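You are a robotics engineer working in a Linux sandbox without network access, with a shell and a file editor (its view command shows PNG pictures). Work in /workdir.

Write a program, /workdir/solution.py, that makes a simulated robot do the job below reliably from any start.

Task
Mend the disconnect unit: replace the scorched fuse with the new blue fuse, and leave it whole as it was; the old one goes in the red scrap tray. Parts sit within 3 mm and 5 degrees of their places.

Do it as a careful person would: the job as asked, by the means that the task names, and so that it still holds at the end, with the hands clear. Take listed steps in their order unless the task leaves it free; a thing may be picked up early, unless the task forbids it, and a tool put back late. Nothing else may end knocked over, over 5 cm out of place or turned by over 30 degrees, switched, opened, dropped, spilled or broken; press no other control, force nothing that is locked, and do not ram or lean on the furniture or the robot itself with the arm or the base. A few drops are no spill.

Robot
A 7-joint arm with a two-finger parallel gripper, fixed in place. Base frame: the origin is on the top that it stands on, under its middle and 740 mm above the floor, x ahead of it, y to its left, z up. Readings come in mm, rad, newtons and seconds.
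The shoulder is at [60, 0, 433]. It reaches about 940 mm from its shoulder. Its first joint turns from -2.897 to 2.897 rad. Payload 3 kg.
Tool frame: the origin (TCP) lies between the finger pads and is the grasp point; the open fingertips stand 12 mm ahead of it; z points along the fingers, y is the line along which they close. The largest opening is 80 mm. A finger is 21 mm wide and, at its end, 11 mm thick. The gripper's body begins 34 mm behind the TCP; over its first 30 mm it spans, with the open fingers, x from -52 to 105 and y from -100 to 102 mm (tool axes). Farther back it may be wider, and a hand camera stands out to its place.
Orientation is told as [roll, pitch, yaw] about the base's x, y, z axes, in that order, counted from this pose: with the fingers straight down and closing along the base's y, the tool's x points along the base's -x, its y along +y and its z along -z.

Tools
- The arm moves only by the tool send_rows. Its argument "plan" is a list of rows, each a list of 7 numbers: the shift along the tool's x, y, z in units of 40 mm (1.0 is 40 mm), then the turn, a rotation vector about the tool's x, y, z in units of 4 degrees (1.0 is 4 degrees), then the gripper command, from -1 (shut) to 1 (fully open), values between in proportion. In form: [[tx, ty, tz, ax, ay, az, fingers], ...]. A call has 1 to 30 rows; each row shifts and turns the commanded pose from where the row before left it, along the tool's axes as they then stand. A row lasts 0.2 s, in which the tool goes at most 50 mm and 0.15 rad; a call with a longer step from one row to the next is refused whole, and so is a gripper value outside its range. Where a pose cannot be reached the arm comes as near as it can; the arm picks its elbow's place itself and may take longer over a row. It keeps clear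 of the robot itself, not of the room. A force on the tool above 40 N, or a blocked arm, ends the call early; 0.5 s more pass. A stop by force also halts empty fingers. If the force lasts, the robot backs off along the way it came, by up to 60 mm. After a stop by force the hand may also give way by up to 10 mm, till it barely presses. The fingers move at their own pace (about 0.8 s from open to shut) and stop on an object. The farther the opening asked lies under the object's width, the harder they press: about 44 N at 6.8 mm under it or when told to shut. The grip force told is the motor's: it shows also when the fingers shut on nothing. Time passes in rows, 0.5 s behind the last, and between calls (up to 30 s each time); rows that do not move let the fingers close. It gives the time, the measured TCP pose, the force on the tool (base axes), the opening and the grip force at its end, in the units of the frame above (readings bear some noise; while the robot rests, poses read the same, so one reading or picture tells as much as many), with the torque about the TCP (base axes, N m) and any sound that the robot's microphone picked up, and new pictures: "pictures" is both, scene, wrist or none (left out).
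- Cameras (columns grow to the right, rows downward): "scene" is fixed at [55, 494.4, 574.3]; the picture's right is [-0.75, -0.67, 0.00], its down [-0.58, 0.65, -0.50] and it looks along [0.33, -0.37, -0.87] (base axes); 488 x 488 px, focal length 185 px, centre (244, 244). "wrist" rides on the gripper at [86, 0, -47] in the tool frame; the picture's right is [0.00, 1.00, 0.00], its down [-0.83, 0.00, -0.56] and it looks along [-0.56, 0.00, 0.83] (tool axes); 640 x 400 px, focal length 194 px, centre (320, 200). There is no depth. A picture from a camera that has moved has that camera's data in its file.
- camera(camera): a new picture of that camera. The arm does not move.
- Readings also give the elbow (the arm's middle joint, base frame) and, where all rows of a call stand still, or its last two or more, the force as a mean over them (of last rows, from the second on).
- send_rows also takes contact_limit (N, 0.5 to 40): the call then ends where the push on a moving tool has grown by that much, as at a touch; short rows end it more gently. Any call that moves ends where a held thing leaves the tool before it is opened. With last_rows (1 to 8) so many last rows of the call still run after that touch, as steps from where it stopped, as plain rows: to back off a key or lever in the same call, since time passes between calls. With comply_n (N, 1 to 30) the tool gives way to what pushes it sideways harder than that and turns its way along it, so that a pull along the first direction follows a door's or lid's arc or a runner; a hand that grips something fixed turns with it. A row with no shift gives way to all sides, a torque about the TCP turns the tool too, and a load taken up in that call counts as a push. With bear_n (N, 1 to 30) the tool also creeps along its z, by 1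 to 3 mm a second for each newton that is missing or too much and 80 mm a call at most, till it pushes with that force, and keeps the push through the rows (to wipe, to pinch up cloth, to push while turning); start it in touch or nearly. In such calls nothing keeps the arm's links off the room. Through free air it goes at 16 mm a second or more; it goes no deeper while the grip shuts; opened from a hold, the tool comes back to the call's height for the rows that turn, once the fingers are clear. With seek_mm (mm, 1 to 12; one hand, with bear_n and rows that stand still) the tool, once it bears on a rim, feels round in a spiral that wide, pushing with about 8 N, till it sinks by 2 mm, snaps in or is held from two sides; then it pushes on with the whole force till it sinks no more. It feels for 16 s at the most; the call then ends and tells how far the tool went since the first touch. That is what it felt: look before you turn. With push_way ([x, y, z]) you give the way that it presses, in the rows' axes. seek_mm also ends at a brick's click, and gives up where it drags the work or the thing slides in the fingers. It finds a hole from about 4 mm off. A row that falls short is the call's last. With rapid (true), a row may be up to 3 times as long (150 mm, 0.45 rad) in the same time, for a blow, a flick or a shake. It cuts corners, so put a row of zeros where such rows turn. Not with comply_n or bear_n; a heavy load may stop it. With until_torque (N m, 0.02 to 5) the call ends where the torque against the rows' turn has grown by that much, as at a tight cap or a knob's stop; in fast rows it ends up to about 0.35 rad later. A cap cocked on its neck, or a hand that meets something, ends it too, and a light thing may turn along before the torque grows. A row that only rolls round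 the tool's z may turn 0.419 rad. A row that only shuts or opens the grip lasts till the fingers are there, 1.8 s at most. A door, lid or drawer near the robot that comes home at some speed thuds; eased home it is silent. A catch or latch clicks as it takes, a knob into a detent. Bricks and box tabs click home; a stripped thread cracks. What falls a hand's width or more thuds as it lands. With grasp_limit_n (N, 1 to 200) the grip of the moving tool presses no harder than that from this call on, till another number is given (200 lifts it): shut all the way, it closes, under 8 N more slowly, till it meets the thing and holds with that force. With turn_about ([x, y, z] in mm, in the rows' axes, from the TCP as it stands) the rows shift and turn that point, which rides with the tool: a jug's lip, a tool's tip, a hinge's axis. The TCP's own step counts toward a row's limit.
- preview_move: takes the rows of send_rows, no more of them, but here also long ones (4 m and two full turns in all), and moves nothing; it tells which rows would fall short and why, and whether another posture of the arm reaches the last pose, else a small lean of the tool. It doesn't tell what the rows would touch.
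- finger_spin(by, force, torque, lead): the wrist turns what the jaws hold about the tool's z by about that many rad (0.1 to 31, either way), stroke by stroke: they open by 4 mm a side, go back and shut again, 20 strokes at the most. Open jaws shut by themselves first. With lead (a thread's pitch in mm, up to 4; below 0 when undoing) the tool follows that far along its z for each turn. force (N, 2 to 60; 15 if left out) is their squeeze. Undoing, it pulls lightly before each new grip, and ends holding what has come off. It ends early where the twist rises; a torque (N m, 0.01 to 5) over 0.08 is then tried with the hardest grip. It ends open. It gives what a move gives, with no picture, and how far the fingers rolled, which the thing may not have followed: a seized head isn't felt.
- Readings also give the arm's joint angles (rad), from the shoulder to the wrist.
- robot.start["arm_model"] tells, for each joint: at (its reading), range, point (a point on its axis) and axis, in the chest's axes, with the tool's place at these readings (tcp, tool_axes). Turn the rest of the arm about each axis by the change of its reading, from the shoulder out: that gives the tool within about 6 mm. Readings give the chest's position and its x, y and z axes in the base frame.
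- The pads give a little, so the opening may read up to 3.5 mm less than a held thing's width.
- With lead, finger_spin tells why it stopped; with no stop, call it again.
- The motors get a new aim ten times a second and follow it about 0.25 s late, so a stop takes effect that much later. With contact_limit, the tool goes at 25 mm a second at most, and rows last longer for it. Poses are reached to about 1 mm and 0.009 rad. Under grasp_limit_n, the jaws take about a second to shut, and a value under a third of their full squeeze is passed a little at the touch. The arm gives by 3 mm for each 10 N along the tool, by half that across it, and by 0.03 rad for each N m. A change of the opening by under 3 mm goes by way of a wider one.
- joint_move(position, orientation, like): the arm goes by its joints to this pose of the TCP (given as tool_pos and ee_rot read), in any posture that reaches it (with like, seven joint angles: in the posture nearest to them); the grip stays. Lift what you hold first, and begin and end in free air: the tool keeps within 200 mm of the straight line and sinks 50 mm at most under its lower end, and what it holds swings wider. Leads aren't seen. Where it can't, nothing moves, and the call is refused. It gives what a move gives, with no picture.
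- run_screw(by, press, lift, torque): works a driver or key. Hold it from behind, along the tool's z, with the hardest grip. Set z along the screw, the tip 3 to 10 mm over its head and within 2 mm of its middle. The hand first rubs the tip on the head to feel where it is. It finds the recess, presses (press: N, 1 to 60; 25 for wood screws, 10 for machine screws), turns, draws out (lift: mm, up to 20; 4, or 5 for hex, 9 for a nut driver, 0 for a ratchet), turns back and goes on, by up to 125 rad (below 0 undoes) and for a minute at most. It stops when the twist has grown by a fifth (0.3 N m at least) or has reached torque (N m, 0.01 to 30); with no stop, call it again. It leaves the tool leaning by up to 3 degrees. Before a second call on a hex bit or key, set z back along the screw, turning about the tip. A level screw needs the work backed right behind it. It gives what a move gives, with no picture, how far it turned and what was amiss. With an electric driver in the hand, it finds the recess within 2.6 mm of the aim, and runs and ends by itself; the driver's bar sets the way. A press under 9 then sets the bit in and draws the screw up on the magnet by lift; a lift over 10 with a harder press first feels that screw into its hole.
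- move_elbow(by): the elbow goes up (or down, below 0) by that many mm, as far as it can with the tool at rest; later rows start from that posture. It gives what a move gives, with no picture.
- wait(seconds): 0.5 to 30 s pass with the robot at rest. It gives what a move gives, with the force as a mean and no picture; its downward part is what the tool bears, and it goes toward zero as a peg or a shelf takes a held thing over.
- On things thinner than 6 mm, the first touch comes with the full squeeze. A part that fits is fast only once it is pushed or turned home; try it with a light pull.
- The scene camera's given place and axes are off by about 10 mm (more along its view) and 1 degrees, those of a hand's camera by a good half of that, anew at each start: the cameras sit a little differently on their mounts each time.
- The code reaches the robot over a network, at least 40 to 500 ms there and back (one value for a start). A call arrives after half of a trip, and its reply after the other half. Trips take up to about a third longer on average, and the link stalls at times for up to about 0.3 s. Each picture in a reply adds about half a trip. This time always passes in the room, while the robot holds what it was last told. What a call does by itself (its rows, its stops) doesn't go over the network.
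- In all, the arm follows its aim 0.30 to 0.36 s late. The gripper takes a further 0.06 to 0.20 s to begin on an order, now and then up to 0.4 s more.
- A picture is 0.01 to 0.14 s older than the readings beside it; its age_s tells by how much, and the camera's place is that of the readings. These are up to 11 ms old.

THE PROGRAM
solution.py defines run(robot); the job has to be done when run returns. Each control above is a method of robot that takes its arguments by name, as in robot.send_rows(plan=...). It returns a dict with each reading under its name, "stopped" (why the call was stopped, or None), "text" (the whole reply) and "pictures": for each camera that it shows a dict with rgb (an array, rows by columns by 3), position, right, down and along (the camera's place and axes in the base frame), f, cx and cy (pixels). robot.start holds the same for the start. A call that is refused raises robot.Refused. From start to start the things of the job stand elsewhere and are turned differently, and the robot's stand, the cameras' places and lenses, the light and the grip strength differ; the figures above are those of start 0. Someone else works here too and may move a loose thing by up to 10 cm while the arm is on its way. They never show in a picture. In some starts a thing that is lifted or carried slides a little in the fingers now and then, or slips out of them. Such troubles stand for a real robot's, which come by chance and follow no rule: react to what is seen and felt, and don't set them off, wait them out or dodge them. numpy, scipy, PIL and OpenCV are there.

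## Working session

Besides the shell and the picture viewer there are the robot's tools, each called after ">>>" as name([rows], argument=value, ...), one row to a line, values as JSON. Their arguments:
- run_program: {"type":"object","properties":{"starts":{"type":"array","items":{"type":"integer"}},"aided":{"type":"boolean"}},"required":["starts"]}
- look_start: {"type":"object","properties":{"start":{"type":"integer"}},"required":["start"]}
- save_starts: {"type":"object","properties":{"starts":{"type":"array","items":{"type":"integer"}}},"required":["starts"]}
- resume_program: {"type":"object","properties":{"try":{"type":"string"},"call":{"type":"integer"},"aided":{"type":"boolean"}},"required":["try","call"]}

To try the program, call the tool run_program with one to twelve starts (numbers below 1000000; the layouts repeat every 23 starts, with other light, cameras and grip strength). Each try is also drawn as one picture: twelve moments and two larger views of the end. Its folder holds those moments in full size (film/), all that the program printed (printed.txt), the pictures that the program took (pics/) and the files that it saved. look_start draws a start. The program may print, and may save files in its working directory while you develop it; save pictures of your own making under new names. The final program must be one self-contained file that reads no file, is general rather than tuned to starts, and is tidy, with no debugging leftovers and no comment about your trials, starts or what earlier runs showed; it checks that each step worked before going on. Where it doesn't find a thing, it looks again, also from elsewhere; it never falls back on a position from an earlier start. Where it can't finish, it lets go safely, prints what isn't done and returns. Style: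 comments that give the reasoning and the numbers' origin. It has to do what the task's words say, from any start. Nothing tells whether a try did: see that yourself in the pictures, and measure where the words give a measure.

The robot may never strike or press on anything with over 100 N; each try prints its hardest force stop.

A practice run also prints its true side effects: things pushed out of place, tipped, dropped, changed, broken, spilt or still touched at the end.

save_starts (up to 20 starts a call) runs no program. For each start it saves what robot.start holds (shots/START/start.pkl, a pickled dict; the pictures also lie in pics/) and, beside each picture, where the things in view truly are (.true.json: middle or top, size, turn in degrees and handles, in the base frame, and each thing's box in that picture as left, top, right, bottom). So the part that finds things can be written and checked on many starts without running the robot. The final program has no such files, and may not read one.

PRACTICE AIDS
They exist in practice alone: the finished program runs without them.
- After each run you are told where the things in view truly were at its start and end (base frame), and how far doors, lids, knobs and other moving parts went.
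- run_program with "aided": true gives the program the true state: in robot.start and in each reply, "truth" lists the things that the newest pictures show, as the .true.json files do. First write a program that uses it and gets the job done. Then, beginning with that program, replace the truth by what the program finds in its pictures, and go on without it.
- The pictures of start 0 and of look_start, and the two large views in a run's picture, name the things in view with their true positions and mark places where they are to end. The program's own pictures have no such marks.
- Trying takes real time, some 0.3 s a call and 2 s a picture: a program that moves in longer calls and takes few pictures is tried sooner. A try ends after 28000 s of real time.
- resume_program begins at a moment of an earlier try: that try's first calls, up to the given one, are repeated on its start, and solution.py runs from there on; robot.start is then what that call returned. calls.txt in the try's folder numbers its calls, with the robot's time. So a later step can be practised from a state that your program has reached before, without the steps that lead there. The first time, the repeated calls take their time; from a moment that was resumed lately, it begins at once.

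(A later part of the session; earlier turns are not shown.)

```bash
cd /workdir && cat src/30_sight.py
```

```text
# --------------------------------------------------------------------- sight

CAMERA = pose((86, 0, -47), turn((0, -0.597, 0)) @ turn(UP * np.pi / 2))   # as specified, in the tool frame
# Each paint's range of hues in degrees and its least tint.  Green and blue may
# be paler: print covers much of the fuses' bands, and the table is beige.
PAINTS = {"red": (-15, 10, 0.13), "orange": (10, 32, 0.13), "yellow": (36, 62, 0.13),
          "green": (70, 175, 0.035), "blue": (185, 265, 0.04), "soot": (10, 50, 0.12)}
PALM = box((-52, 25), 105, (-85, -34))      # the part of the hand that shows in the picture
LEVEL = (10, 10, 0, 0, 0, 0.1)      # slack of a thing that stands on something flat,
ANY_WAY = (10, 10, 10, 0.2, 0.2, 0.2)   # and of one that has fallen


def finger_blocks(opening):
    """The two fingers in the tool frame; they thicken towards the hand."""
    half = opening / 2
    return [box(10.5, sorted((side * half, side * (half + thick))), z)
            for side in (1, -1) for thick, z in ((13.5, (-7, 12)), (19.5, (-15, -7)), (25.5, (-34, -15)))]


def finger_points(opening):
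    return np.concatenate([filling(block, 6) for block in finger_blocks(opening)])


def sample(image, pixels):
    where = (pixels - 0.5).astype(np.float32).reshape(-1, pixels.shape[-2], 2)
    values = cv2.remap(image, where, None, cv2.INTER_LINEAR, borderMode=cv2.BORDER_REPLICATE)
    return values.reshape(pixels.shape[:-1] + image.shape[2:])


class View:
    """A picture of the hand camera."""

    def __init__(self, arm, picture):
        self.arm, self.tool, self.width = arm, arm.tool, arm.width
        self.rgb = picture["rgb"].astype(np.float32)
        self.f, self.centre = picture["f"], np.array([picture["cx"], picture["cy"]])
        # Shares of red, green and blue do not change with the shading; the
        # added 10 keeps the grain of dark pixels from counting as colour.
        self.shares = (self.rgb + 10) / (self.rgb + 10).sum(-1, keepdims=True)
        self.tints = {}

    def camera(self, mount=None):
        mount = self.arm.mount if mount is None else mount
        return self.tool @ pose(mount[:3]) @ CAMERA @ pose(axes=turn(mount[3:]))

    def pixels(self, points, mount=None):
        local = apply(inverse(self.camera(mount)), points)
        return self.centre + self.f * local[..., :2] / np.maximum(local[..., 2:], 1)

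    def onto(self, pixels, z):
        """Where the pixels' rays meet a level plane."""
        camera = self.camera()
        rays = np.c_[(pixels - self.centre) / self.f, np.ones(len(pixels))] @ camera[:3, :3].T
        return camera[:3, 3] + rays * (z - camera[2, 3]) / np.minimum(rays[:, 2:], -0.01)

    def sees(self, points):
        """Inside the picture, and hidden by neither the fingers nor the hand."""
        pixels = self.pixels(points)
        seen = ((pixels > 3) & (pixels < np.array(self.rgb.shape[1::-1]) - 3)).all(-1)
        to_tool = inverse(self.tool)
        eye, local = apply(to_tool, self.camera()[:3, 3]), apply(to_tool, points)
        for block in finger_blocks(self.width + 1) + [PALM]:
            seen &= ~crosses(block + [[-1], [1]], eye, local)
        return seen

    def tint(self, paint):
        """How much of a paint each pixel shows, with the print on it filled in:
        about 0.3 on the parts, under 0.07 on the table and on greys."""
        if paint not in self.tints:
            way = np.cos(np.radians(np.mean(PAINTS[paint][:2]) - np.array([0, 120, 240])))
            tint = self.soot() if paint == "soot" else self.shares @ way
            self.tints[paint] = cv2.morphologyEx(tint.astype(np.float32), cv2.MORPH_CLOSE,
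                                                 cv2.getStructuringElement(cv2.MORPH_ELLIPSE, (7, 7)))
        return self.tints[paint]

    def soot(self):
        """Soot is darker than the table, browner than the housing and duller than
        copper and tray: the log of its red over its blue lies at 0.35 to 0.65."""
        red, green, blue = np.log(np.moveaxis(cv2.GaussianBlur(self.rgb, (0, 0), 0.8) + 3, -1, 0))
        bright = np.log(np.percentile(self.rgb[..., 0], 85))
        soot = np.min([(red - blue - 0.2) / 0.15, (0.85 - red + blue) / 0.15, (green - blue - 0.05) / 0.1,
                       (bright - red - 0.5) / 0.3], axis=0)
        return 0.3 * cv2.morphologyEx(np.clip(soot, 0, 1), cv2.MORPH_OPEN, np.ones((3, 3), np.uint8))

    def mask(self, paint):
        low, high, least = PAINTS[paint]
        mask = self.tint(paint) > least
        if paint != "soot":
            hue = cv2.cvtColor(self.rgb, cv2.COLOR_RGB2HSV)[..., 0]
            mask &= ((hue - low) % 360 < high - low) & (np.ptp(self.shares, axis=2) > 0.8 * least)
        return cv2.morphologyEx(mask.astype(np.uint8), cv2.MORPH_CLOSE, np.ones((5, 5), np.uint8))

    def patches(self, paint, z):
        """Middle and area of each patch of a paint, taken to lie at height z."""
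        for rim in cv2.findContours(self.mask(paint), cv2.RETR_EXTERNAL, cv2.CHAIN_APPROX_SIMPLE)[0]:
            hull = cv2.convexHull(rim)[:, 0] + 0.5
            moments = cv2.moments(self.onto(hull, z)[:, :2].astype(np.float32))
            if cv2.contourArea(rim) > 15 and moments["m00"] > 0:
                yield np.array([moments["m10"], moments["m01"]]) / moments["m00"], moments["m00"]


class Shape:
    """Boxes with their paints.  The outline of a painted box is looked for as
    a drop in that paint, that of an "any" box as any change of colour; a box
    without paint only hides the others.  The shape is first spotted by a patch
    of `paint` of about `area` mm^2 round the point `anchor`."""

    def __init__(self, paint, anchor, area, spacing, *parts):
        self.paint, self.anchor, self.area, self.parts = paint, np.array(anchor, float), area, parts
        rims = []
        for index, (block, colour) in enumerate(parts):
            for along in range(3) if colour else ():
                a, b = (along + 1) % 3, (along + 2) % 3
                count = int((block[1, along] - block[0, along]) / spacing)
                for i, j, k in itertools.product((0, 1), (0, 1), range(count)):
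                    point = block[0] + (block[1] - block[0]) * (k + 0.5) / count
                    point[a], point[b] = block[i, a], block[j, b]
                    rims.append((index, colour, point, block.mean(0), np.eye(3)[along],
                                 np.eye(3)[a] * (2 * i - 1), np.eye(3)[b] * (2 * j - 1)))
        self.owner, self.paints, self.points, self.middles, self.tangents, self.face_a, self.face_b = map(np.array, zip(*rims))

    def outline(self, view, place):
        """Indices of the rim points that should show as outline in a view."""
        eye = apply(inverse(place), view.camera()[:3, 3])
        sight = self.points - eye
        rim = np.flatnonzero(((sight * self.face_a).sum(1) < 0) != ((sight * self.face_b).sum(1) < 0))
        shown = view.sees(apply(place, self.points[rim]))
        for index, (block, paint) in enumerate(self.parts):
            hidden = crosses(block, eye, eye + 0.99 * sight[rim])
            if paint in PAINTS:
                hidden |= (self.paints[rim] == paint) & crosses(block + [[-0.5], [0.5]], eye, eye + 9 * sight[rim])
            shown &= ~hidden | (self.owner[rim] == index)
        return rim[shown]

    def edges(self, view, place, reach):
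        """Match the outline with the picture's edges within `reach` pixels.
        Gives the matched model points, their pixels and normals, and how many
        points were to be seen."""
        rim = self.outline(view, place)
        if not len(rim):
            return np.zeros((0, 3)), np.zeros((0, 2)), np.zeros((0, 2)), 0
        points = self.points[rim]
        at, ahead, middle = view.pixels(apply(place, [points, points + self.tangents[rim], self.middles[rim]]))
        along = (ahead - at) / (np.linalg.norm(ahead - at, axis=1, keepdims=True) + 1e-9)
        normal = along[:, ::-1] * (1, -1)
        normal *= np.sign(((at - middle) * normal).sum(1, keepdims=True))
        steps = np.arange(-reach - 1.5, reach + 1.51, 0.5)
        lines = np.array([(at + k * along)[:, None] + steps[:, None] * normal[:, None] for k in (-1, 0, 1)])
        # Steps across two pixels, scaled so that 1 is just above the grain.
        profile = sample(view.rgb, lines).mean(0)
        step = np.linalg.norm(profile[:, :-4] - profile[:, 4:], axis=2) / 10
        for paint in PAINTS.keys() & set(self.paints[rim]):
            profile = sample(view.tint(paint), lines).mean(0)
            step = np.where(self.paints[rim, None] == paint, (profile[:, :-4] - profile[:, 4:]) / 0.05, step)
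        rows, best = np.arange(len(at)), step[:, 1:-1].argmax(1) + 1
        before, peak, after = (step[rows, best + k] for k in (-1, 0, 1))
        offset = steps[best + 2] + 0.25 * (after - before) / np.maximum(2 * peak - before - after, 1e-6)
        found = (peak > 1) & (peak >= before) & (peak >= after)
        return points[found], (at + offset[:, None] * normal)[found], normal[found], len(rim)

    def support(self, views, place, reach=1.0):
        """The share of the outline that lies on edges."""
        matches = [self.edges(view, place, reach) for view in views]
        return sum(len(match[0]) for match in matches) / max(sum(match[3] for match in matches), 25)

    def fit(self, views, guess, slack=LEVEL, reaches=(4, 2, 1.5), mount_slack=(0,) * 6, last_at=None):
        """The pose that lays the outline on the pictures' edges.  `slack` tells
        how far the guess may be off along and about its own axes, `mount_slack`
        the same for the camera's mount, which is then corrected too.  `last_at`
        gives the last view a pose of its own for the first matching."""
        arm, spread = views[0].arm, np.r_[slack, mount_slack]
        free, x, mount = np.flatnonzero(spread), np.zeros(np.count_nonzero(spread)), arm.mount

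        def state(x):
            change = np.zeros(12)
            change[free] = x * spread[free]
            return guess @ pose(change[:3], turn(change[3:6])), mount + change[6:]

        def misses(x):
            place, mounted = state(x)
            return np.concatenate([((view.pixels(apply(place, points), mounted) - at) * normal).sum(1)
                                   for view, (points, at, normal, _) in zip(views, matches)])

        for reach in reaches:
            places = [state(x)[0]] * len(views)
            if last_at is not None:
                places[-1], last_at = last_at, None
            matches = [self.edges(view, place, reach) for view, place in zip(views, places)]
            # Gauss-Newton steps; matches far off the rest count little.
            for _ in range(5 if any(len(match[0]) for match in matches) else 0):
                miss = misses(x)
                slopes = np.array([misses(x + 1e-3 * e) - miss for e in np.eye(len(x))]) / 1e-3
                weighted = slopes / (1 + (miss / max(reach / 4, 2 * np.median(np.abs(miss)))) ** 2)
                x = x - np.linalg.solve(weighted @ slopes.T + 0.1 * np.eye(len(x)), weighted @ miss + 0.1 * x)
            arm.mount = state(x)[1]
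        return state(x)[0]

    def find(self, views, z, where, slack=LEVEL):
        """The best pose at height z and its support; (None, 0) if there is no
        fitting patch at a place that `where` accepts."""
        best = None, 0
        size = np.linalg.norm(self.points - self.anchor, axis=1).max()
        for view in views:
            for middle, area in view.patches(self.paint, z + self.anchor[2]):
                sight = view.camera()[:3, 3] - np.r_[middle, z + self.anchor[2]]
                distance = np.linalg.norm(sight)
                if not (0.4 < area / self.area < 3.5 and sight[2] > 0.45 * distance and where(np.r_[middle, z])):
                    continue
                # Neighbouring guesses lie about 5 pixels apart at the far end.
                yaws = np.arange(0, 2 * np.pi, min(5 * distance / (size * view.f), 0.17))
                guesses = [flat(*middle, z, yaw) @ flat(*-self.anchor[:2]) for yaw in yaws]
                for guess in sorted(guesses, key=lambda g: -self.support([view], g, 4))[:6]:
                    place = self.fit(views, guess, slack, (6, 3, 2, 1.5))
                    best = max(best, (place, self.support(views, place)), key=lambda found: found[1])
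        return best

    def spots(self, views):
        """Points at which the rays through fitting patches of two views meet."""
        rays = [(view.camera()[:3, 3], np.r_[middle, 30] - view.camera()[:3, 3]) for view in views
                for middle, area in view.patches(self.paint, 30) if 0.25 < area / self.area < 4]
        spots = []
        for (a, way_a), (b, way_b) in itertools.combinations(rays, 2):
            if np.linalg.norm(a - b) > 30:
                along_a, along_b = np.linalg.lstsq(np.c_[way_a, -way_b], b - a, rcond=None)[0]
                spots.append((a + along_a * way_a, b + along_b * way_b))
        spots = [(a + b) / 2 for a, b in sorted(spots, key=lambda ends: np.linalg.norm(ends[0] - ends[1]))
                 if np.linalg.norm(a - b) < 15 and -10 < a[2] < 120]
        return [spot for k, spot in enumerate(spots) if all(np.linalg.norm(spot - other) > 12 for other in spots[:k])]

    def find_fallen(self, views, where, attitudes):
        """Like `find`, for a thing that may lie in any way and on anything."""
        best = None, 0
        for spot in list(filter(where, self.spots(views)))[:3]:
            guesses = [pose(spot, axes) @ pose(-self.anchor) for axes in attitudes]
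            for guess in sorted(guesses, key=lambda g: -self.support(views, g, 5))[:12]:
                place = self.fit(views, guess, ANY_WAY, (8, 5, 3, 2, 1.5))
                best = max(best, (place, self.support(views, place)), key=lambda found: found[1])
        return best
```

```bash
cd /workdir && cat src/40_parts.py src/50_bench.py src/55_plans.py
```

```text
# --------------------------------------------------------------------- parts
# Sizes were measured in pictures of the parts.  A part's frame lies in the
# middle of its underside, x along its length.  The unit's frame lies on the
# table under the lid's middle: x towards the plug, y towards the leaflet.

class Part:
    """`body` is the boxes it fills; the first is gripped to mount it.  `seat`
    is its pose in the unit, which it enters `entry` mm higher."""

    def __init__(self, name, shape, body, seat=None, entry=0):
        self.name, self.shape, self.body, self.seat, self.entry = name, shape, body, seat, entry
        self.points = np.concatenate([filling(block, 10) for block in body])
        self.middle = UP * self.points[:, 2].max() / 2
        # Its usual pose in the tool frame: the fingertips 20 mm under its top.
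        self.usual_hold = pose(2 * self.middle - UP * 8, FINGERS_DOWN)

    def underside(self, place):
        return apply(place, self.points)[:, 2].min()

    def at_rest(self, place):
        """As it comes to lie on the table: on the side that is lowest."""
        place = squared(place, np.abs(place[2, :3]).argmax(), UP, self.middle)
        return flat(z=-self.underside(place)) @ place


def walled(x, y, floor, top):
    """An open box with walls of 4 mm."""
    return [box(x, y, (0, floor)), box(x, (y - 4, y), (0, top)), box(x, (-y, 4 - y), (0, top)),
            box((x - 4, x), y, (0, top)), box((-x, 4 - x), y, (0, top))]


def fuse(name, paint):
    """A body between two end plates with blades.  New ones are white with a
    coloured band over top and sides; the scorched one is sooty all over."""
    body, plates = box(22.5, 13, (0, 30)), box(25.5, 12, (2, 28))
    ends = [box(sorted((inner * end, outer * end)), y, z)
            for inner, outer, y, z in ((25.5, 45, 2, (8, 22)), (22.5, 25.5, 12, (2, 28))) for end in (1, -1)]
    band = [(box(15, 12.8, (30, 30)), paint), *[(box(15, (y, y), (2, 30)), paint) for y in (13, -13)],
            (box(22.5, 12.5, (0, 29.5)), None)]
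    painted, area = ([(body, paint)], 1500) if paint == "soot" else (band, 900)
    shape = Shape(paint, (0, 0, 22), area, 2, *painted, *[(block, "any") for block in ends])
    return Part(name, shape, [body, plates] + ends[:2], flat(-40, 0, 16), entry=11)


LID = Part("lid", Shape("yellow", (-68, 36, 10), 1320, 5,
                        (box(110, 60, (10, 10)), "any"),
                        (box((-100, 20), (-48, -28), (10, 10)), "any"),      # the white label
                        (box((-98, -38), (25, 47), (10, 10)), "yellow"),     # the warning label
                        (box((-35, 25), 7, (10, 34)), None),                 # the handle
                        (box((44, 96), (-41, -9), (10, 17)), None),          # the plug or its hole
                        (box((48, 92), (-32, -18), (17, 42)), None)),
           [box((-35, 25), 7, (10, 34)), box(110, 60, (0, 10))], flat(0, 0, 44), entry=6)
PLUG = Part("service plug", Shape("orange", (0, 0, 29), 1900, 2.5,
                                  (box(26, 16, (16, 21)), "orange"),         # the flange
                                  (box(21.5, 6.7, (21, 45.3)), "orange"),    # the handle
                                  (box(20, 11, (0, 16)), None)),             # the black foot
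            [box(22, 7, (21, 46)), box(26, 16, (16, 21)), box(20, 11, (0, 16))], flat(70, -25, 40), entry=14)
TRAY = Part("scrap tray", Shape("red", (0, 0, 22), 16000, 8, (box(79, 49, (1, 34)), "red")), walled(80, 50, 4, 35))
NEW_FUSE, OLD_FUSE = fuse("blue fuse", "blue"), fuse("scorched fuse", "soot")
SPARES = fuse("green fuse", "green"), fuse("yellow fuse", "yellow")

HOUSING = walled(110, 60, 11, 50) + [
    box(135, 12, (0, 9)),                                           # screw tabs
    box((-62, -18), 13, (0, 16)),                                   # the fuse's bed
    box((-91, -68), 7, (0, 37)), box((-12, 11), 7, (0, 37)),        # its clips
    box((45, 95), (-41, -9), (0, 42)), box((42, 78), (7, 43), (0, 44))]     # the plug's socket and a can
# The plate that the robot stands on and its column, in the base frame.
STAND = [box((-195, 152), (-140, 208), (0, 102)), box((-90, 140), 90, (100, 500))]
HAND = np.concatenate([filling(block, 17) for block in (box(52, 102, (-85, -34)), box((0, 105), 50, (-85, -34)))])

# --------------------------------------------------------------------- bench

class Bench:
    """What stands where: the known parts as boxes, and a chart in the unit's
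    frame of how far each spot is from anything else that isn't bare table."""

    CELL = 4.0
    CORNER = np.array([-600.0, -220.0])
    GRID = np.stack(np.meshgrid(np.arange(-600, 600, CELL), np.arange(-220, 520, CELL), 0, indexing="ij"), -1)[:, :, 0]

    def __init__(self, unit):
        self.unit = unit
        self.places = {part: unit @ part.seat for part in (OLD_FUSE, LID, PLUG)}
        self.seated = set(self.places)

    def solids(self, skip=None):
        return [(np.eye(4), STAND), (self.unit, HOUSING)] + [
            (place, part.body) for part, place in self.places.items() if part is not skip]

    def covers(self, point):
        """Whether a point lies on the part of the table that the job can use."""
        return -220 < apply(inverse(self.unit), point)[1] < 420 and polar(point)[0] < 900

    def update(self, views, parts):
        """Find these parts anew, upright on the table."""
        def beside_unit(point):
            u, v, _ = apply(inverse(self.unit), point)
            return self.covers(point) and (abs(u) > 112 or abs(v) > 66)

        for part in parts:
            self.places.pop(part, None)
            place, support = part.shape.find(views, 0, beside_unit)
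            if support > (0.3 if part is TRAY else 0.5):
                self.places[part] = place

    def chart(self, views):
        cells = apply(self.unit, self.GRID)
        u, v = self.GRID[..., 0], self.GRID[..., 1]
        near = (np.abs(u) < 400) & (np.abs(v - 40) < 180)
        bare, strange = np.zeros((2,) + u.shape, bool)
        for view in views:
            seen = view.sees(cells)
            for place, blocks in self.solids():
                eye, local = apply(inverse(place), view.camera()[:3, 3]), apply(inverse(place), cells)
                for block in blocks:
                    seen &= ~crosses(block + [[-5], [5]], eye, local)
            # The table is smooth, and even in shadow its share of blue is within
            # 0.01 of that round the unit; paper and floor have 0.015 more.
            colours = sample(cv2.GaussianBlur(view.rgb, (0, 0), 1.2), view.pixels(cells)) + 2
            red, green, blue = np.moveaxis(colours / colours.sum(-1, keepdims=True), -1, 0)
            alike = np.all([np.abs(tinge - np.median(tinge[seen & near])) < limit
                            for tinge, limit in ((blue - green, 0.01), (red - green, 0.02))], axis=0)
            smooth = ndimage.gaussian_gradient_magnitude(np.log(colours.sum(-1)), 0.7) < 0.08
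            table = ndimage.binary_opening(alike & smooth & seen, np.ones((3, 3)))
            bare |= ndimage.binary_propagation(table & near, mask=table)
            strange |= seen & ~alike
        # The blurred rims of known things are nothing strange.
        strange = ndimage.binary_opening(strange & ~bare & (self.known_gap(cells) > 12), np.ones((2, 2)))
        # Anything over 60 mm wide behind the unit is taken for the leaflet, as is all behind that.
        tall = ndimage.binary_opening(ndimage.binary_closing(strange, np.ones((5, 5))) & (v > 100), np.ones((15, 15)))
        tall = np.logical_or.accumulate(ndimage.binary_dilation(tall, iterations=5, mask=strange), axis=1)
        bare = ndimage.binary_closing(bare, np.ones((3, 3))) & ~tall
        self.bare_within, self.strange_within, self.leaflet_within = (
            ndimage.distance_transform_edt(mask) * self.CELL for mask in (bare, ~strange, ~tall))

    def charted(self, chart, spots):
        return ndimage.map_coordinates(chart, np.moveaxis(spots - self.CORNER, -1, 0) / self.CELL, order=1, mode="nearest")

    def leaflet_gap(self, points):
        """The leaflet is 265 mm high and leans back by 27 degrees; 20 are counted on."""
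        local = apply(inverse(self.unit), points)
        z = local[..., 2]
        return np.maximum(self.charted(self.leaflet_within, local[..., :2] - z[..., None] * (0, 0.36)), z - 275)

    def known_gap(self, points, skip=None):
        gaps = []
        for place, blocks in self.solids(skip):
            local = apply(inverse(place), points)
            gaps += [distance_to(block, local) for block in blocks]
        return np.min(gaps, axis=0)

    def gap(self, points, skip=None):
        """How far the points are from everything but the table top.  Small
        unknown things count as high as a fuse or the tray."""
        local = apply(inverse(self.unit), points)
        strange = np.maximum(self.charted(self.strange_within, local[..., :2]), local[..., 2] - 35)
        return np.min([strange, self.leaflet_gap(points), self.known_gap(points, skip)], axis=0)

    def room(self, aim, opening, load=np.zeros((0, 3)), skip=None):
        """The least gap round fingers, hand, load and forearm at a pose."""
        if not aim.reachable():
            return -np.inf
        hand = apply(aim.matrix, np.concatenate([HAND, finger_points(opening)]))
        # Wrist and forearm as balls of 65 mm, high enough to meet only the leaflet.
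        bearing, shoulder = aim.posture()[:2]
        flange = aim.back(207).position
        wrist = flange - around(88, bearing, 0) + around(0, 0, 0)
        elbow = around(327 * np.sin(shoulder + 0.255), bearing, SHOULDER[2] + 327 * np.cos(shoulder + 0.255))
        balls = np.array([aim.back(140).position, flange] + [wrist + k * (elbow - wrist) for k in (0, 0.2, 0.4)])
        return min(self.gap(np.concatenate([hand, apply(aim.matrix, load)]), skip).min(),
                   self.leaflet_gap(balls).min() - 65, hand[:, 2].min() + 1)

    def parking(self, part, keep_free, preferred_yaw):
        """Poses on bare table for a part, the best first: near its seat,
        little turned, with room round it and in easy reach."""
        cells = apply(self.unit, self.GRID)
        gap = np.minimum(self.gap(cells + UP * 5), self.bare_within + 4)
        for place, block in keep_free:
            gap = np.minimum(gap, distance_to(block, apply(inverse(place), cells + UP * 5)))
        radius = polar(np.moveaxis(cells, -1, 0))[0]
        way = np.linalg.norm(self.GRID - part.seat[:3, 3], axis=-1)
        # Its footprint, with the open fingers beside it.
        footprint = np.maximum(part.points.max(0)[:2], 32)
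        offsets = np.stack(np.meshgrid(*[np.arange(-33, 34) * self.CELL] * 2, indexing="ij"), -1)
        options = []
        for swing in np.radians(np.arange(-90, 91, 15)):
            yaw = preferred_yaw + swing
            kernel = (np.abs(offsets @ turn(UP * yaw)[:2, :2]) <= footprint + 2).all(-1)
            margin = cv2.erode(gap.astype(np.float32), kernel.astype(np.uint8), borderValue=0)
            cost = way + 60 * abs(swing) - 10 * np.minimum(margin, 28) + 2 * np.maximum(np.abs(radius - 500) - 160, 0)
            good = (margin > 6) & (radius > 270) & (radius < 770)
            options += [(cost[i, j], *self.GRID[i, j, :2], yaw) for i, j in np.argwhere(good[::3, ::3]) * 3]
        return [self.unit @ flat(u, v, 0, yaw) for _, u, v, yaw in sorted(options)[:6000:2]]

# --------------------------------------------------------------------- plans

LOOK = 90.0     # from this far above its grip a whole part is in the picture
Grasp = namedtuple("Grasp", "cost tool block axis spare roll")
# Ways to give in where room is short, the cheapest first: gripping off the middle,
# less deep than 20 mm, with less than 18 mm of spare opening, or with the hand rolled.
CONCESSIONS = sorted((abs(along) / 2 + (20 - bite) + (18 - spare) / 2 + 60 * abs(roll), along, bite, spare, roll)
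                     for along, bite, spare, roll in itertools.product((0, -5, 5, -11, 11), (20, 14, 9), (18, 10, 5), (0, -0.2, 0.2))
                     if spare > 5 or not roll)


def skew(in_hand):
    """How far the hand has to lean to hold a part upright, and whether it can.
    It is narrow only on the side away from the camera."""
    angle = lean_of(-in_hand)
    return angle, angle < 0.6 or in_hand[0, 2] > 0 and abs(in_hand[1, 2]) < 0.4


def grasps(bench, part, place):
    """The ways to grip any box of a part across a level axis, the best first."""
    def conceding(cost, tool, block, axis):
        length, _, height = (block[1] - block[0]) @ np.abs(place[:3, :3].T @ tool[:3, :3])
        for extra, along, bite, spare, roll in CONCESSIONS:
            if abs(along) < length / 2:     # the fingertips stand 12 mm ahead of the tool's origin
                yield Grasp(cost + extra, tool @ pose((along, 0, bite - 12 - height / 2)), block, axis, spare, roll)

    ways = []
    for block, axis, side, lean in itertools.product(part.body, range(3), (1, -1), (0, -0.2, 0.2, -0.45, 0.45)):
        across, width = side * place[:3, axis], np.ptp(block[:, axis])
        if abs(across[2]) > 0.5 or width > OPEN - 18:
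            continue
        x = np.cross(UP, across) / np.linalg.norm(across[:2])
        tool = pose(apply(place, block.mean(0)), np.c_[x, across, np.cross(x, across)] @ turn((0, lean, 0)))
        cost = 10 * abs(lean) + abs(Aim.within_stops(tool).yaw - heading(bench.unit))
        cost += 20 * (block is not part.body[0] or axis != 1) + 10 * (width < 10)
        if part is not OLD_FUSE:        # the others have to end upright, lid and plug also the same way round
            angle, possible = skew(inverse(tool) @ place)
            cost += 30 * angle + 50 * (not possible) + 20 * (axis == 1 and side < 0 and part is not NEW_FUSE)
        ways.append(conceding(cost, tool, block, axis))
    return heapq.merge(*ways, key=lambda grasp: grasp.cost)


def aim_of(grasp):
    return Aim.within_stops(grasp.tool @ pose(axes=turn((grasp.roll, 0, 0))))


def width_of(grasp):
    return np.ptp(grasp.block[:, grasp.axis])


def has_room(bench, part, place, grasp):
    """Whether the hand gets to a grasp and shuts there, touching nothing else."""
    aim, opening = aim_of(grasp), width_of(grasp) + grasp.spare
    fingers = apply(inverse(place) @ grasp.tool, np.r_[finger_points(opening), finger_points(width_of(grasp) + 3)])
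    return (aim.reachable() and all(distance_to(block, fingers).min() > 1 for block in part.body)
            and all(bench.room(step, opening, skip=part) > grasp.spare / 5
                    for step in (aim, aim.back(35).eased(), aim.back(LOOK).eased())))


def lowered(part, in_hand, aim, spot):
    """The aim shifted till the held part stands on a spot."""
    place = aim.matrix @ in_hand
    return aim.shifted(spot - np.r_[apply(place, part.middle)[:2], part.underside(place)])


def plan_parking(bench, part, in_hand, opening, keep_free):
    """Where to put a part down on the table, and how it will lie there.  A
    fallen part is turned up as far as the hand can lean; the rest it tips by itself."""
    upright = Aim.of(inverse(in_hand), 0)
    places = bench.parking(part, keep_free, -upright.yaw)
    needed, possible = skew(in_hand)
    leans = [needed] if needed < 0.3 else [a for a in (0.9, 0.8, 0.7, 0.5) if possible and a < needed + 0.1] + [0]
    for lean, place in itertools.product(leans, places):
        aim = Aim.within_stops(place @ inverse(in_hand))
        aim = lowered(part, in_hand, aim._replace(tilt=aim.tilt * min(1, lean / max(needed, 1e-6))), place[:3, 3])
        if not (bench.room(aim, opening) > 4 and bench.room(aim.back(LOOK).eased(), opening) > 10):
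            continue
        lying = part.at_rest(aim.matrix @ in_hand)
        if any(has_room(bench, part, lying, grasp) for grasp in itertools.islice(grasps(bench, part, lying), 1)):
            return aim, lying
    raise Trouble(f"there is no room on the table for the {part.name}")


def plan_scrapping(bench, in_hand, opening):
    """Where to let the fuse go in the tray.  Best is the middle of its floor,
    but the leaflet or the robot's stand may be in the hand's way."""
    tilts = [np.zeros(3)] + [turn(UP * way) @ (lean, 0, 0) for lean in (0.15, 0.3) for way in np.arange(0, 6.2, np.pi / 4)]
    options = itertools.product((0, np.pi), (0, -12, 12, -24, 24), (0, -10, 10), (0, 10, 20), tilts)
    lengthwise = heading(bench.places[TRAY]) - heading(FINGERS_DOWN @ in_hand[:3, :3])

    def aim_at(half_turn, along, across, height, tilt):
        spot = apply(bench.places[TRAY], (along, across, 4 + height))
        return lowered(OLD_FUSE, in_hand, Aim.within_stops(Aim(spot, lengthwise + half_turn, tilt).matrix), spot)

    def cost(option):
        half_turn, along, across, height, tilt = option
        swing = abs(wrap(lengthwise + half_turn - heading(bench.unit)))
        return swing + abs(along) / 4 + abs(across) / 3 + height + 25 * np.linalg.norm(tilt)

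    for option in sorted(options, key=cost):
        aim = aim_at(*option)
        if bench.room(aim, opening) > 4 and bench.room(aim.back(LOOK).eased(), opening) > 10:
            return aim
    raise Trouble("there is no room for the hand at the scrap tray")
```

```bash
cd /workdir && cat src/60_job.py
```

```text
# ----------------------------------------------------------------------- job

HIGH = 400.0        # tool height above everything on the table
CARRY = 70.0        # height of a carried part's underside, 20 mm over the housing
# Tool positions and turns in the unit's frame from which the table is seen.
SURVEY = ((0, -40, 320, 1.57), (200, 60, 320, 1.57), (40, 60, 320, 0))
CLOSE = ((0, 30, 140, 1.57), (0, 0, 170, 0))
# Where a fallen part lies, seen from the tool, in the three views that locate it.
ROUND = ((0, 0), (80, 65), (80, -65))
SLID = (0, 0.3, 8, 0, 0, 0)     # slack of a part that slides down between flat pads
TUMBLED = [Rotation.from_euler("xyz", angles, degrees=True).as_matrix()
           for angles in itertools.product(range(0, 360, 30), (0, -30, 30, -90, 90), range(0, 180, 15))]
ASKEW = [turn(UP * yaw) for yaw in np.radians(range(0, 360, 5))]


def levelled(place, z):
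    return flat(*place[:2, 3], z, heading(place))


def within(distance, spot):
    return lambda point: np.linalg.norm(point[:2] - spot[:2]) < distance


def apart(a, b):
    """How far two poses differ, in mm at 50 mm from their origin."""
    return np.linalg.norm(a[:3, 3] - b[:3, 3]) + 50 * angle_between(a, b)


class Job:
    def __init__(self, robot):
        self.arm = Arm(robot)
        self.bench = None
        self.held = None        # the part in the fingers,
        self.in_hand = None     # its pose in the tool frame,
        self.grasp = None       # and how it was taken
        self.fallen = {}        # parts that may lie in any way, and where they were last
        self.nudges = itertools.cycle(((1.5, 0), (-1.5, 0), (0, 1.5), (0, -1.5), (3, 0), (-3, 0)))

    # ---- moving

    def move(self, *goals, **options):
        """A move that notices when the held part is gone."""
        arrived = self.arm.move(*goals, **options)
        if self.held and self.arm.width < 0.4 * width_of(self.grasp):
            part, self.held = self.held, None
            self.fallen[part] = self.arm.position
            raise Mishap(f"the {part.name} slipped out of the fingers")
        return arrived

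    def room(self, aim):
        if self.held:       # a part may slide down by several mm on the way
            return self.bench.room(aim, self.arm.width, apply(flat(z=6) @ self.in_hand, self.held.points))
        return self.bench.room(aim, self.arm.opening)

    def travel(self, goal, **options):
        """Up, across and down, at the least height that clears everything."""
        now = self.arm.aim
        for z in np.arange(max(now.position[2], goal.position[2]), HIGH + 60, 12):
            start, end = now.at_height(z).eased(), goal.at_height(z).eased()
            if all(self.room(aim) > 10 for aim in self.arm.way(start, end, 30)):
                stops = [b for a, b in ((now, start), (start, end), (end, goal)) if apart(a.matrix, b.matrix) > 0.1]
                if self.move(*stops, pace=25 if self.held else 40, **options):
                    return
                raise Mishap("the arm was stopped on its way")
        raise Trouble("there is no free way for the arm")

    def back_out(self):
        """Away along the fingers, slowly while they are beside something."""
        start = self.arm.aim
        self.move(start.back(35).eased(), pace=8)
        self.move(start.back(LOOK).eased(), pace=25, settle=2, look=True)

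    def above(self, frame, u, v, z, yaw):
        return Aim.within_stops(frame @ flat(u, v, z, yaw) @ pose(axes=FINGERS_DOWN)).eased()

    # ---- looking

    def find_unit(self):
        """Look out over the table, first the way that the arm points."""
        arm = self.arm
        ahead = polar(arm.position)[1]
        arm.fingers(OPEN)
        for swing in (0, -0.8, 0.8, -1.6, 1.6, -2.4):
            bearing = np.clip(ahead + swing, -1.8, 1.8)     # further round stands the camera's pole
            arm.move(arm.aim.at_height(HIGH), Aim(around(350, bearing, HIGH), bearing), settle=2, look=True)
            if self.calibrate():
                return
            arm.mount = np.zeros(6)
        raise Trouble("the disconnect unit is nowhere to be seen")

    def calibrate(self):
        """Fit the lid's pose and the camera's mount together, to views from
        far and near and with the hand turned.  Each view is first fitted by
        itself, since the earlier ones cannot yet foretell it."""
        arm, views, lid = self.arm, [], None
        z = LID.seat[2, 3]
        for stand in (None,) + SURVEY + CLOSE:
            if stand and not arm.move(self.above(levelled(lid, 0), *stand), settle=2, look=True):
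                return False
            view = arm.view()
            where = within(120, lid[:3, 3]) if stand else lambda point: 200 < polar(point)[0] < 850
            found, support = LID.shape.find([view], z, where, (10, 10, 10, 0.02, 0.02, 0.1))
            if support < 0.6:
                return False
            views.append(view)
            lid = LID.shape.fit(views, lid if stand else levelled(found, z), LEVEL, (2, 2, 1.5),
                                (6, 6, 8, 0.012, 0.012, 0.012), found)
        if LID.shape.support(views, lid) < 0.7:
            return False
        self.bench = Bench(levelled(lid, 0))
        self.bench.update(views[1:1 + len(SURVEY)], (TRAY, NEW_FUSE) + SPARES)
        self.bench.chart(views[1:1 + len(SURVEY)])
        return True

    def survey(self, shift=0):
        """Look at the whole table again."""
        bench, views = self.bench, []
        for u, v, z, yaw in reversed(SURVEY):
            self.travel(self.above(bench.unit, u + shift, v, z, yaw), settle=2, look=True)
            views.append(self.arm.view())
        bench.update(views, {TRAY, NEW_FUSE, LID, PLUG, *SPARES} - bench.seated - {self.held, *self.fallen})
        bench.chart(views)
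        return views

    def search(self, part):
        """Make sure that a part's place is known.  A missing one is looked for
        where it fell, then wherever its paint shows, then from other stands."""
        bench = self.bench
        for shift in (0, -100, 100):
            if part in bench.places:
                return
            views = self.survey(shift)
            spots = [self.fallen[part]] if part in self.fallen else []
            for spot in (spots + list(filter(bench.covers, part.shape.spots(views))))[:5]:
                if part not in bench.places and part is not TRAY and not self.held:
                    self.locate(part, spot)
            bench.chart(views)
        if part not in bench.places:
            raise Trouble(f"the {part.name} is nowhere to be seen")

    def locate(self, part, spot):
        """Find how a part lies near a spot, from three close views."""
        bench, views = self.bench, []
        for ahead, aside in ROUND:
            stands = (self.above(flat(*spot[:2], 0, heading(bench.unit) + yaw), ahead, aside, z, 0)
                      for z in np.arange(140, HIGH, 30) for yaw in (0, 1.57, -1.57, 3.14))
            self.travel(next((aim for aim in stands if self.room(aim) > 15), self.arm.aim), settle=2, look=True)
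            views.append(self.arm.view())
        place, support = part.shape.find_fallen(views, within(110, spot), ASKEW if part is LID else TUMBLED)
        if support > 0.5:
            rest = part.at_rest(place)
            bench.places[part] = part.shape.fit(views, rest) if lean_of(rest) < 0.01 and apart(rest, place) < 7 else place
            self.fallen.pop(part, None)

    def sight(self, part):
        """Find a part in the present view, near where it should be."""
        believed, view = self.bench.places.pop(part), self.arm.view()
        if lean_of(believed) < 0.01:
            place, support = part.shape.find([view], believed[2, 3], within(160, believed[:3, 3]))
        else:       # one view can only confirm how a fallen part lies
            place, support = believed, part.shape.support([view], believed, 3)
        if support < (0.3 if part is TRAY else 0.5):
            return False
        if part is not LID and place[:3, 0] @ believed[:3, 0] < 0:
            place = place @ flat(yaw=np.pi)     # all but the lid look the same from either end
        self.bench.places[part] = place
        return True

    def held_as_usual(self):
        """Upright, by the proper grip and deep enough for pressing it home."""
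        off = inverse(self.held.usual_hold) @ self.in_hand
        return angle_between(off, np.eye(4)) < 0.06 and abs(off[0, 3]) < 18 and off[2, 3] > -13

    def check_hold(self):
        """Measure how far the part has slid down.  False if it has moved in some other way."""
        if not self.held_as_usual():
            return False
        shape, view = self.held.shape, self.arm.view()
        places = [shape.fit([view], view.tool @ self.in_hand @ flat(z=-slid), SLID, (6, 3, 2)) for slid in (0, 4, 8, 12)]
        supports = [shape.support([view], place, 1.5) for place in places]
        self.dbg = supports
        if max(supports) > 0.5:
            self.in_hand[2, 3] = (inverse(view.tool) @ places[np.argmax(supports)])[2, 3]
        return max(supports) > 0.5 and self.held_as_usual()

    # ---- taking

    def grasp_for(self, part):
        place = self.bench.places[part]
        for grasp in grasps(self.bench, part, place):
            if has_room(self.bench, part, place, grasp):
                self.arm.opening = width_of(grasp) + grasp.spare
                return grasp
        raise Trouble(f"there is no room for the fingers at the {part.name}")

    def approach(self, part):
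        """Hover just over the part with open fingers.  Someone may have moved a
        loose one, so it is sighted again until it stays where the grasp was planned."""
        bench = self.bench
        loose = part not in bench.seated
        for _ in range(8):
            self.search(part)
            planned = bench.places[part]
            self.travel(aim_of(self.grasp_for(part)).back(LOOK).eased(), settle=2, look=loose)
            if loose and not (self.sight(part) and apart(planned, bench.places[part]) < 10):
                continue
            planned, grasp = bench.places[part], self.grasp_for(part)
            if apart(aim_of(grasp).back(LOOK).eased().matrix, self.arm.aim.matrix) > 20:
                continue
            # The fingertips stop about 8 mm over the part.
            if not self.move(aim_of(grasp).back(28).eased(), pace=15, settle=2, look=loose):
                raise Mishap(f"the hand met something over the {part.name}")
            if not loose or part.shape.support([self.arm.view()], planned, 5) > 0.5:
                return grasp
        raise Trouble(f"the {part.name} can't be located")

    def take(self, part):
        """Grip a part and draw it straight up, slowly while clips may hold it."""
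        arm, bench = self.arm, self.bench
        grasp = self.grasp = self.approach(part)
        arrived = self.move(arm.trimmed(aim_of(grasp)), pace=3, contact_limit=8, settle=1)
        if arrived:
            arm.fingers(0)
        place = bench.places.pop(part)
        # The pads give by up to 1 mm; 4 mm tell a fuse's side from its top.
        if not arrived or abs(arm.width + 0.5 - width_of(grasp)) > (5 if part is OLD_FUSE else 2.5) or arm.width < 2:
            self.fallen[part] = place[:3, 3]
            bench.seated.discard(part)
            arm.fingers(width_of(grasp) + grasp.spare)
            raise Mishap(f"the fingers missed the {part.name}")
        # The pads turn the part square to themselves and centre it.
        held = squared(inverse(arm.tool) @ place, grasp.axis, np.array([0, 1, 0]), grasp.block.mean(0))
        held[1, 3] -= apply(held, grasp.block.mean(0))[1]
        self.held, self.in_hand = part, held @ flat(yaw=np.pi * (part is not LID and held[1, 1] < -0.9))
        bench.seated.discard(part)
        # Clips let go at up to 20 N.
        if not self.move(arm.aim.shifted(UP * (part.entry + 6)), pace=2, contact_limit=32):
            self.fallen[part] = place[:3, 3]
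            self.release()
            raise Mishap(f"the {part.name} does not come off")
        rise = max(CARRY - part.underside(arm.tool @ self.in_hand), 10)
        self.move(arm.aim.shifted(UP * rise).eased(), pace=12, settle=2, look=True)
        self.check_hold()

    # ---- putting down

    def release(self):
        """Let go, and give the pose in which the part was left."""
        self.arm.relax()
        place, opening, self.held = self.arm.tool @ self.in_hand, self.release_opening(), None
        self.arm.fingers(opening)
        self.back_out()
        return place

    def release_opening(self):
        return width_of(self.grasp) + min(self.grasp.spare, 10 if self.held is OLD_FUSE else 18)

    def set_down(self, aim):
        """Lower the part to an aim and let go.  None, with the part lifted again,
        if it stands on something before; a slide in the fingers accounts for 12 mm."""
        self.move(aim.shifted(UP * 20), pace=12, contact_limit=6) and self.move(aim.shifted(-UP * 4), pace=2, contact_limit=3)
        if self.arm.position[2] < aim.position[2] + 12:
            return self.release()
        self.move(aim.shifted(UP * CARRY).eased(), pace=10)
        return None

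    def park(self):
        """Put the held part on the table, leaving room for the lid and round the blue fuse."""
        part, bench, keep_free = self.held, self.bench, []
        if NEW_FUSE in bench.places:
            keep_free.append((bench.places[NEW_FUSE], box(45, 45, 50)))
        if LID in bench.seated:
            keep_free.append((plan_parking(bench, LID, LID.usual_hold, 32, keep_free)[1], box(120, 70, 50)))
        for _ in range(3):
            aim, lying = plan_parking(bench, part, self.in_hand, self.release_opening(), keep_free)
            self.travel(aim.shifted(UP * CARRY).eased(), settle=2)
            left = self.set_down(aim)
            if left is None:
                keep_free.append((lying, box(30, 30, 50)))
                self.survey()
                continue
            bench.places[part] = part.at_rest(left)
            if lean_of(left) > 0.2 or not self.sight(part):
                self.fallen[part] = bench.places.pop(part, left)[:3, 3]
            return
        raise Trouble(f"the {part.name} can't be put down")

    def scrap(self):
        """Lay the held fuse in the tray, which someone may have moved."""
        bench = self.bench
        for _ in range(6):
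            self.search(TRAY)
            planned = bench.places[TRAY]
            aim = plan_scrapping(bench, self.in_hand, self.release_opening())
            self.travel(aim.back(140).eased(), settle=2, look=True)
            if not (self.sight(TRAY) and apart(planned, bench.places[TRAY]) < 10):
                continue
            self.travel(aim.shifted(UP * CARRY).eased())
            left = self.set_down(aim)
            if left is not None:
                floor = bench.places[TRAY][2, 3] + 4
                bench.places[OLD_FUSE] = flat(z=floor) @ OLD_FUSE.at_rest(left)
                if not self.sight(OLD_FUSE):
                    self.fallen[OLD_FUSE] = left[:3, 3]
                return
            del bench.places[TRAY]
        raise Trouble("the scorched fuse can't be laid in the tray")

    def press(self, aim):
        """Push the held part down till it snaps in.  Clips take up to 15 N; only
        a part that is all but home gets up to 24 N."""
        arm = self.arm
        unloaded = arm.force[2]
        self.move(arm.trimmed(aim).shifted(-UP * 2), pace=1.5, contact_limit=7)
        self.move(settle=3)
        for _ in range(20):
            short, push = arm.position[2] - aim.position[2], arm.force[2] - unloaded
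            if "snap" in arm.sounds or push > (24 if short < 3.5 else 15):
                break
            self.move(arm.aim.shifted(-UP * 1.2), settle=3)
        return "snap" in arm.sounds

    def seat(self):
        """Press the held part into its seat; if it stands on the rim, try just
        beside.  A part that is held badly is parked, to be gripped anew."""
        part, arm, bench = self.held, self.arm, self.bench
        home = bench.unit @ part.seat

        def aim_for(place, above=0.0):
            return Aim.within_stops(flat(z=above) @ place @ inverse(self.in_hand))

        if not self.held_as_usual():
            return self.park()
        self.travel(aim_for(home, max(CARRY - home[2, 3], 30)), settle=2)
        arm.sounds = ""
        for attempt in range(3):
            target = home @ flat(*next(self.nudges) if attempt else ())
            self.move(aim_for(target, part.entry + 12), pace=6, settle=2, look=True, contact_limit=8)
            if not self.check_hold():
                break
            self.move(arm.trimmed(aim_for(target, part.entry + 4)), pace=3, settle=4, contact_limit=8)
            if self.press(aim_for(target)):
                self.release()
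                if part.shape.support([arm.view()], home, 2.5) < 0.5:
                    self.fallen[part] = home[:3, 3]
                    raise Mishap(f"the {part.name} is not in its seat")
                bench.places[part] = home
                bench.seated.add(part)
                return
        self.move(aim_for(home, max(CARRY - home[2, 3], 30)), pace=6)
        self.park()

    # ---- the steps

    def shift(self, part, put, done):
        """Take a part and put it somewhere until it is seen to be there."""
        for _ in range(10):
            try:
                if self.held:
                    self.park()
                self.search(part)
                if done(part):
                    return
                self.take(part)
                put()
            except Mishap as mishap:
                print(f"{str(mishap).capitalize()}; trying again.")
                self.arm.move(self.arm.aim.back(LOOK).eased(), pace=12)
        raise Trouble(f"the {part.name} can't be got to its place")

    def is_parked(self, part):
        """Upright on the table."""
        return self.bench.places[part][2, 3] < 1 and lean_of(self.bench.places[part]) < 0.01

    def is_scrapped(self, part):
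        """Inside the tray's walls, and not standing over them by much."""
        self.search(TRAY)
        points = apply(inverse(self.bench.places[TRAY]) @ self.bench.places[part], part.points)
        return (np.abs(points).max(0) < (82, 52, 48)).all()

    def is_seated(self, part):
        return part in self.bench.seated

    def withdraw(self):
        """Put down whatever is still held, and take the hand clear."""
        arm = self.arm
        try:
            if self.held:
                self.park()
        except (Trouble, Mishap):
            if self.held:
                arm.move(arm.aim.at_height(15), pace=5, contact_limit=4)
                self.release()
        arm.move(arm.aim.at_height(max(arm.aim.position[2], 250)).eased())


def run(robot):
    job = Job(robot)
    steps = [("find the unit", job.find_unit),
             ("find the blue fuse", job.search, NEW_FUSE),
             ("pull the service plug", job.shift, PLUG, job.park, job.is_parked),
             ("take the lid off", job.shift, LID, job.park, job.is_parked),
             ("scrap the scorched fuse", job.shift, OLD_FUSE, job.scrap, job.is_scrapped),
             ("fit the blue fuse", job.shift, NEW_FUSE, job.seat, job.is_seated),
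             ("put the lid back", job.shift, LID, job.seat, job.is_seated),
             ("put the service plug back", job.shift, PLUG, job.seat, job.is_seated)]
    try:
        while steps:
            _, action, *arguments = steps[0]
            action(*arguments)
            steps.pop(0)
    except (Trouble, Mishap, robot.Refused) as trouble:
        print(f"Stopped: {trouble}.  Not done: {'; '.join(step[0] for step in steps)}.")
    job.withdraw()
```

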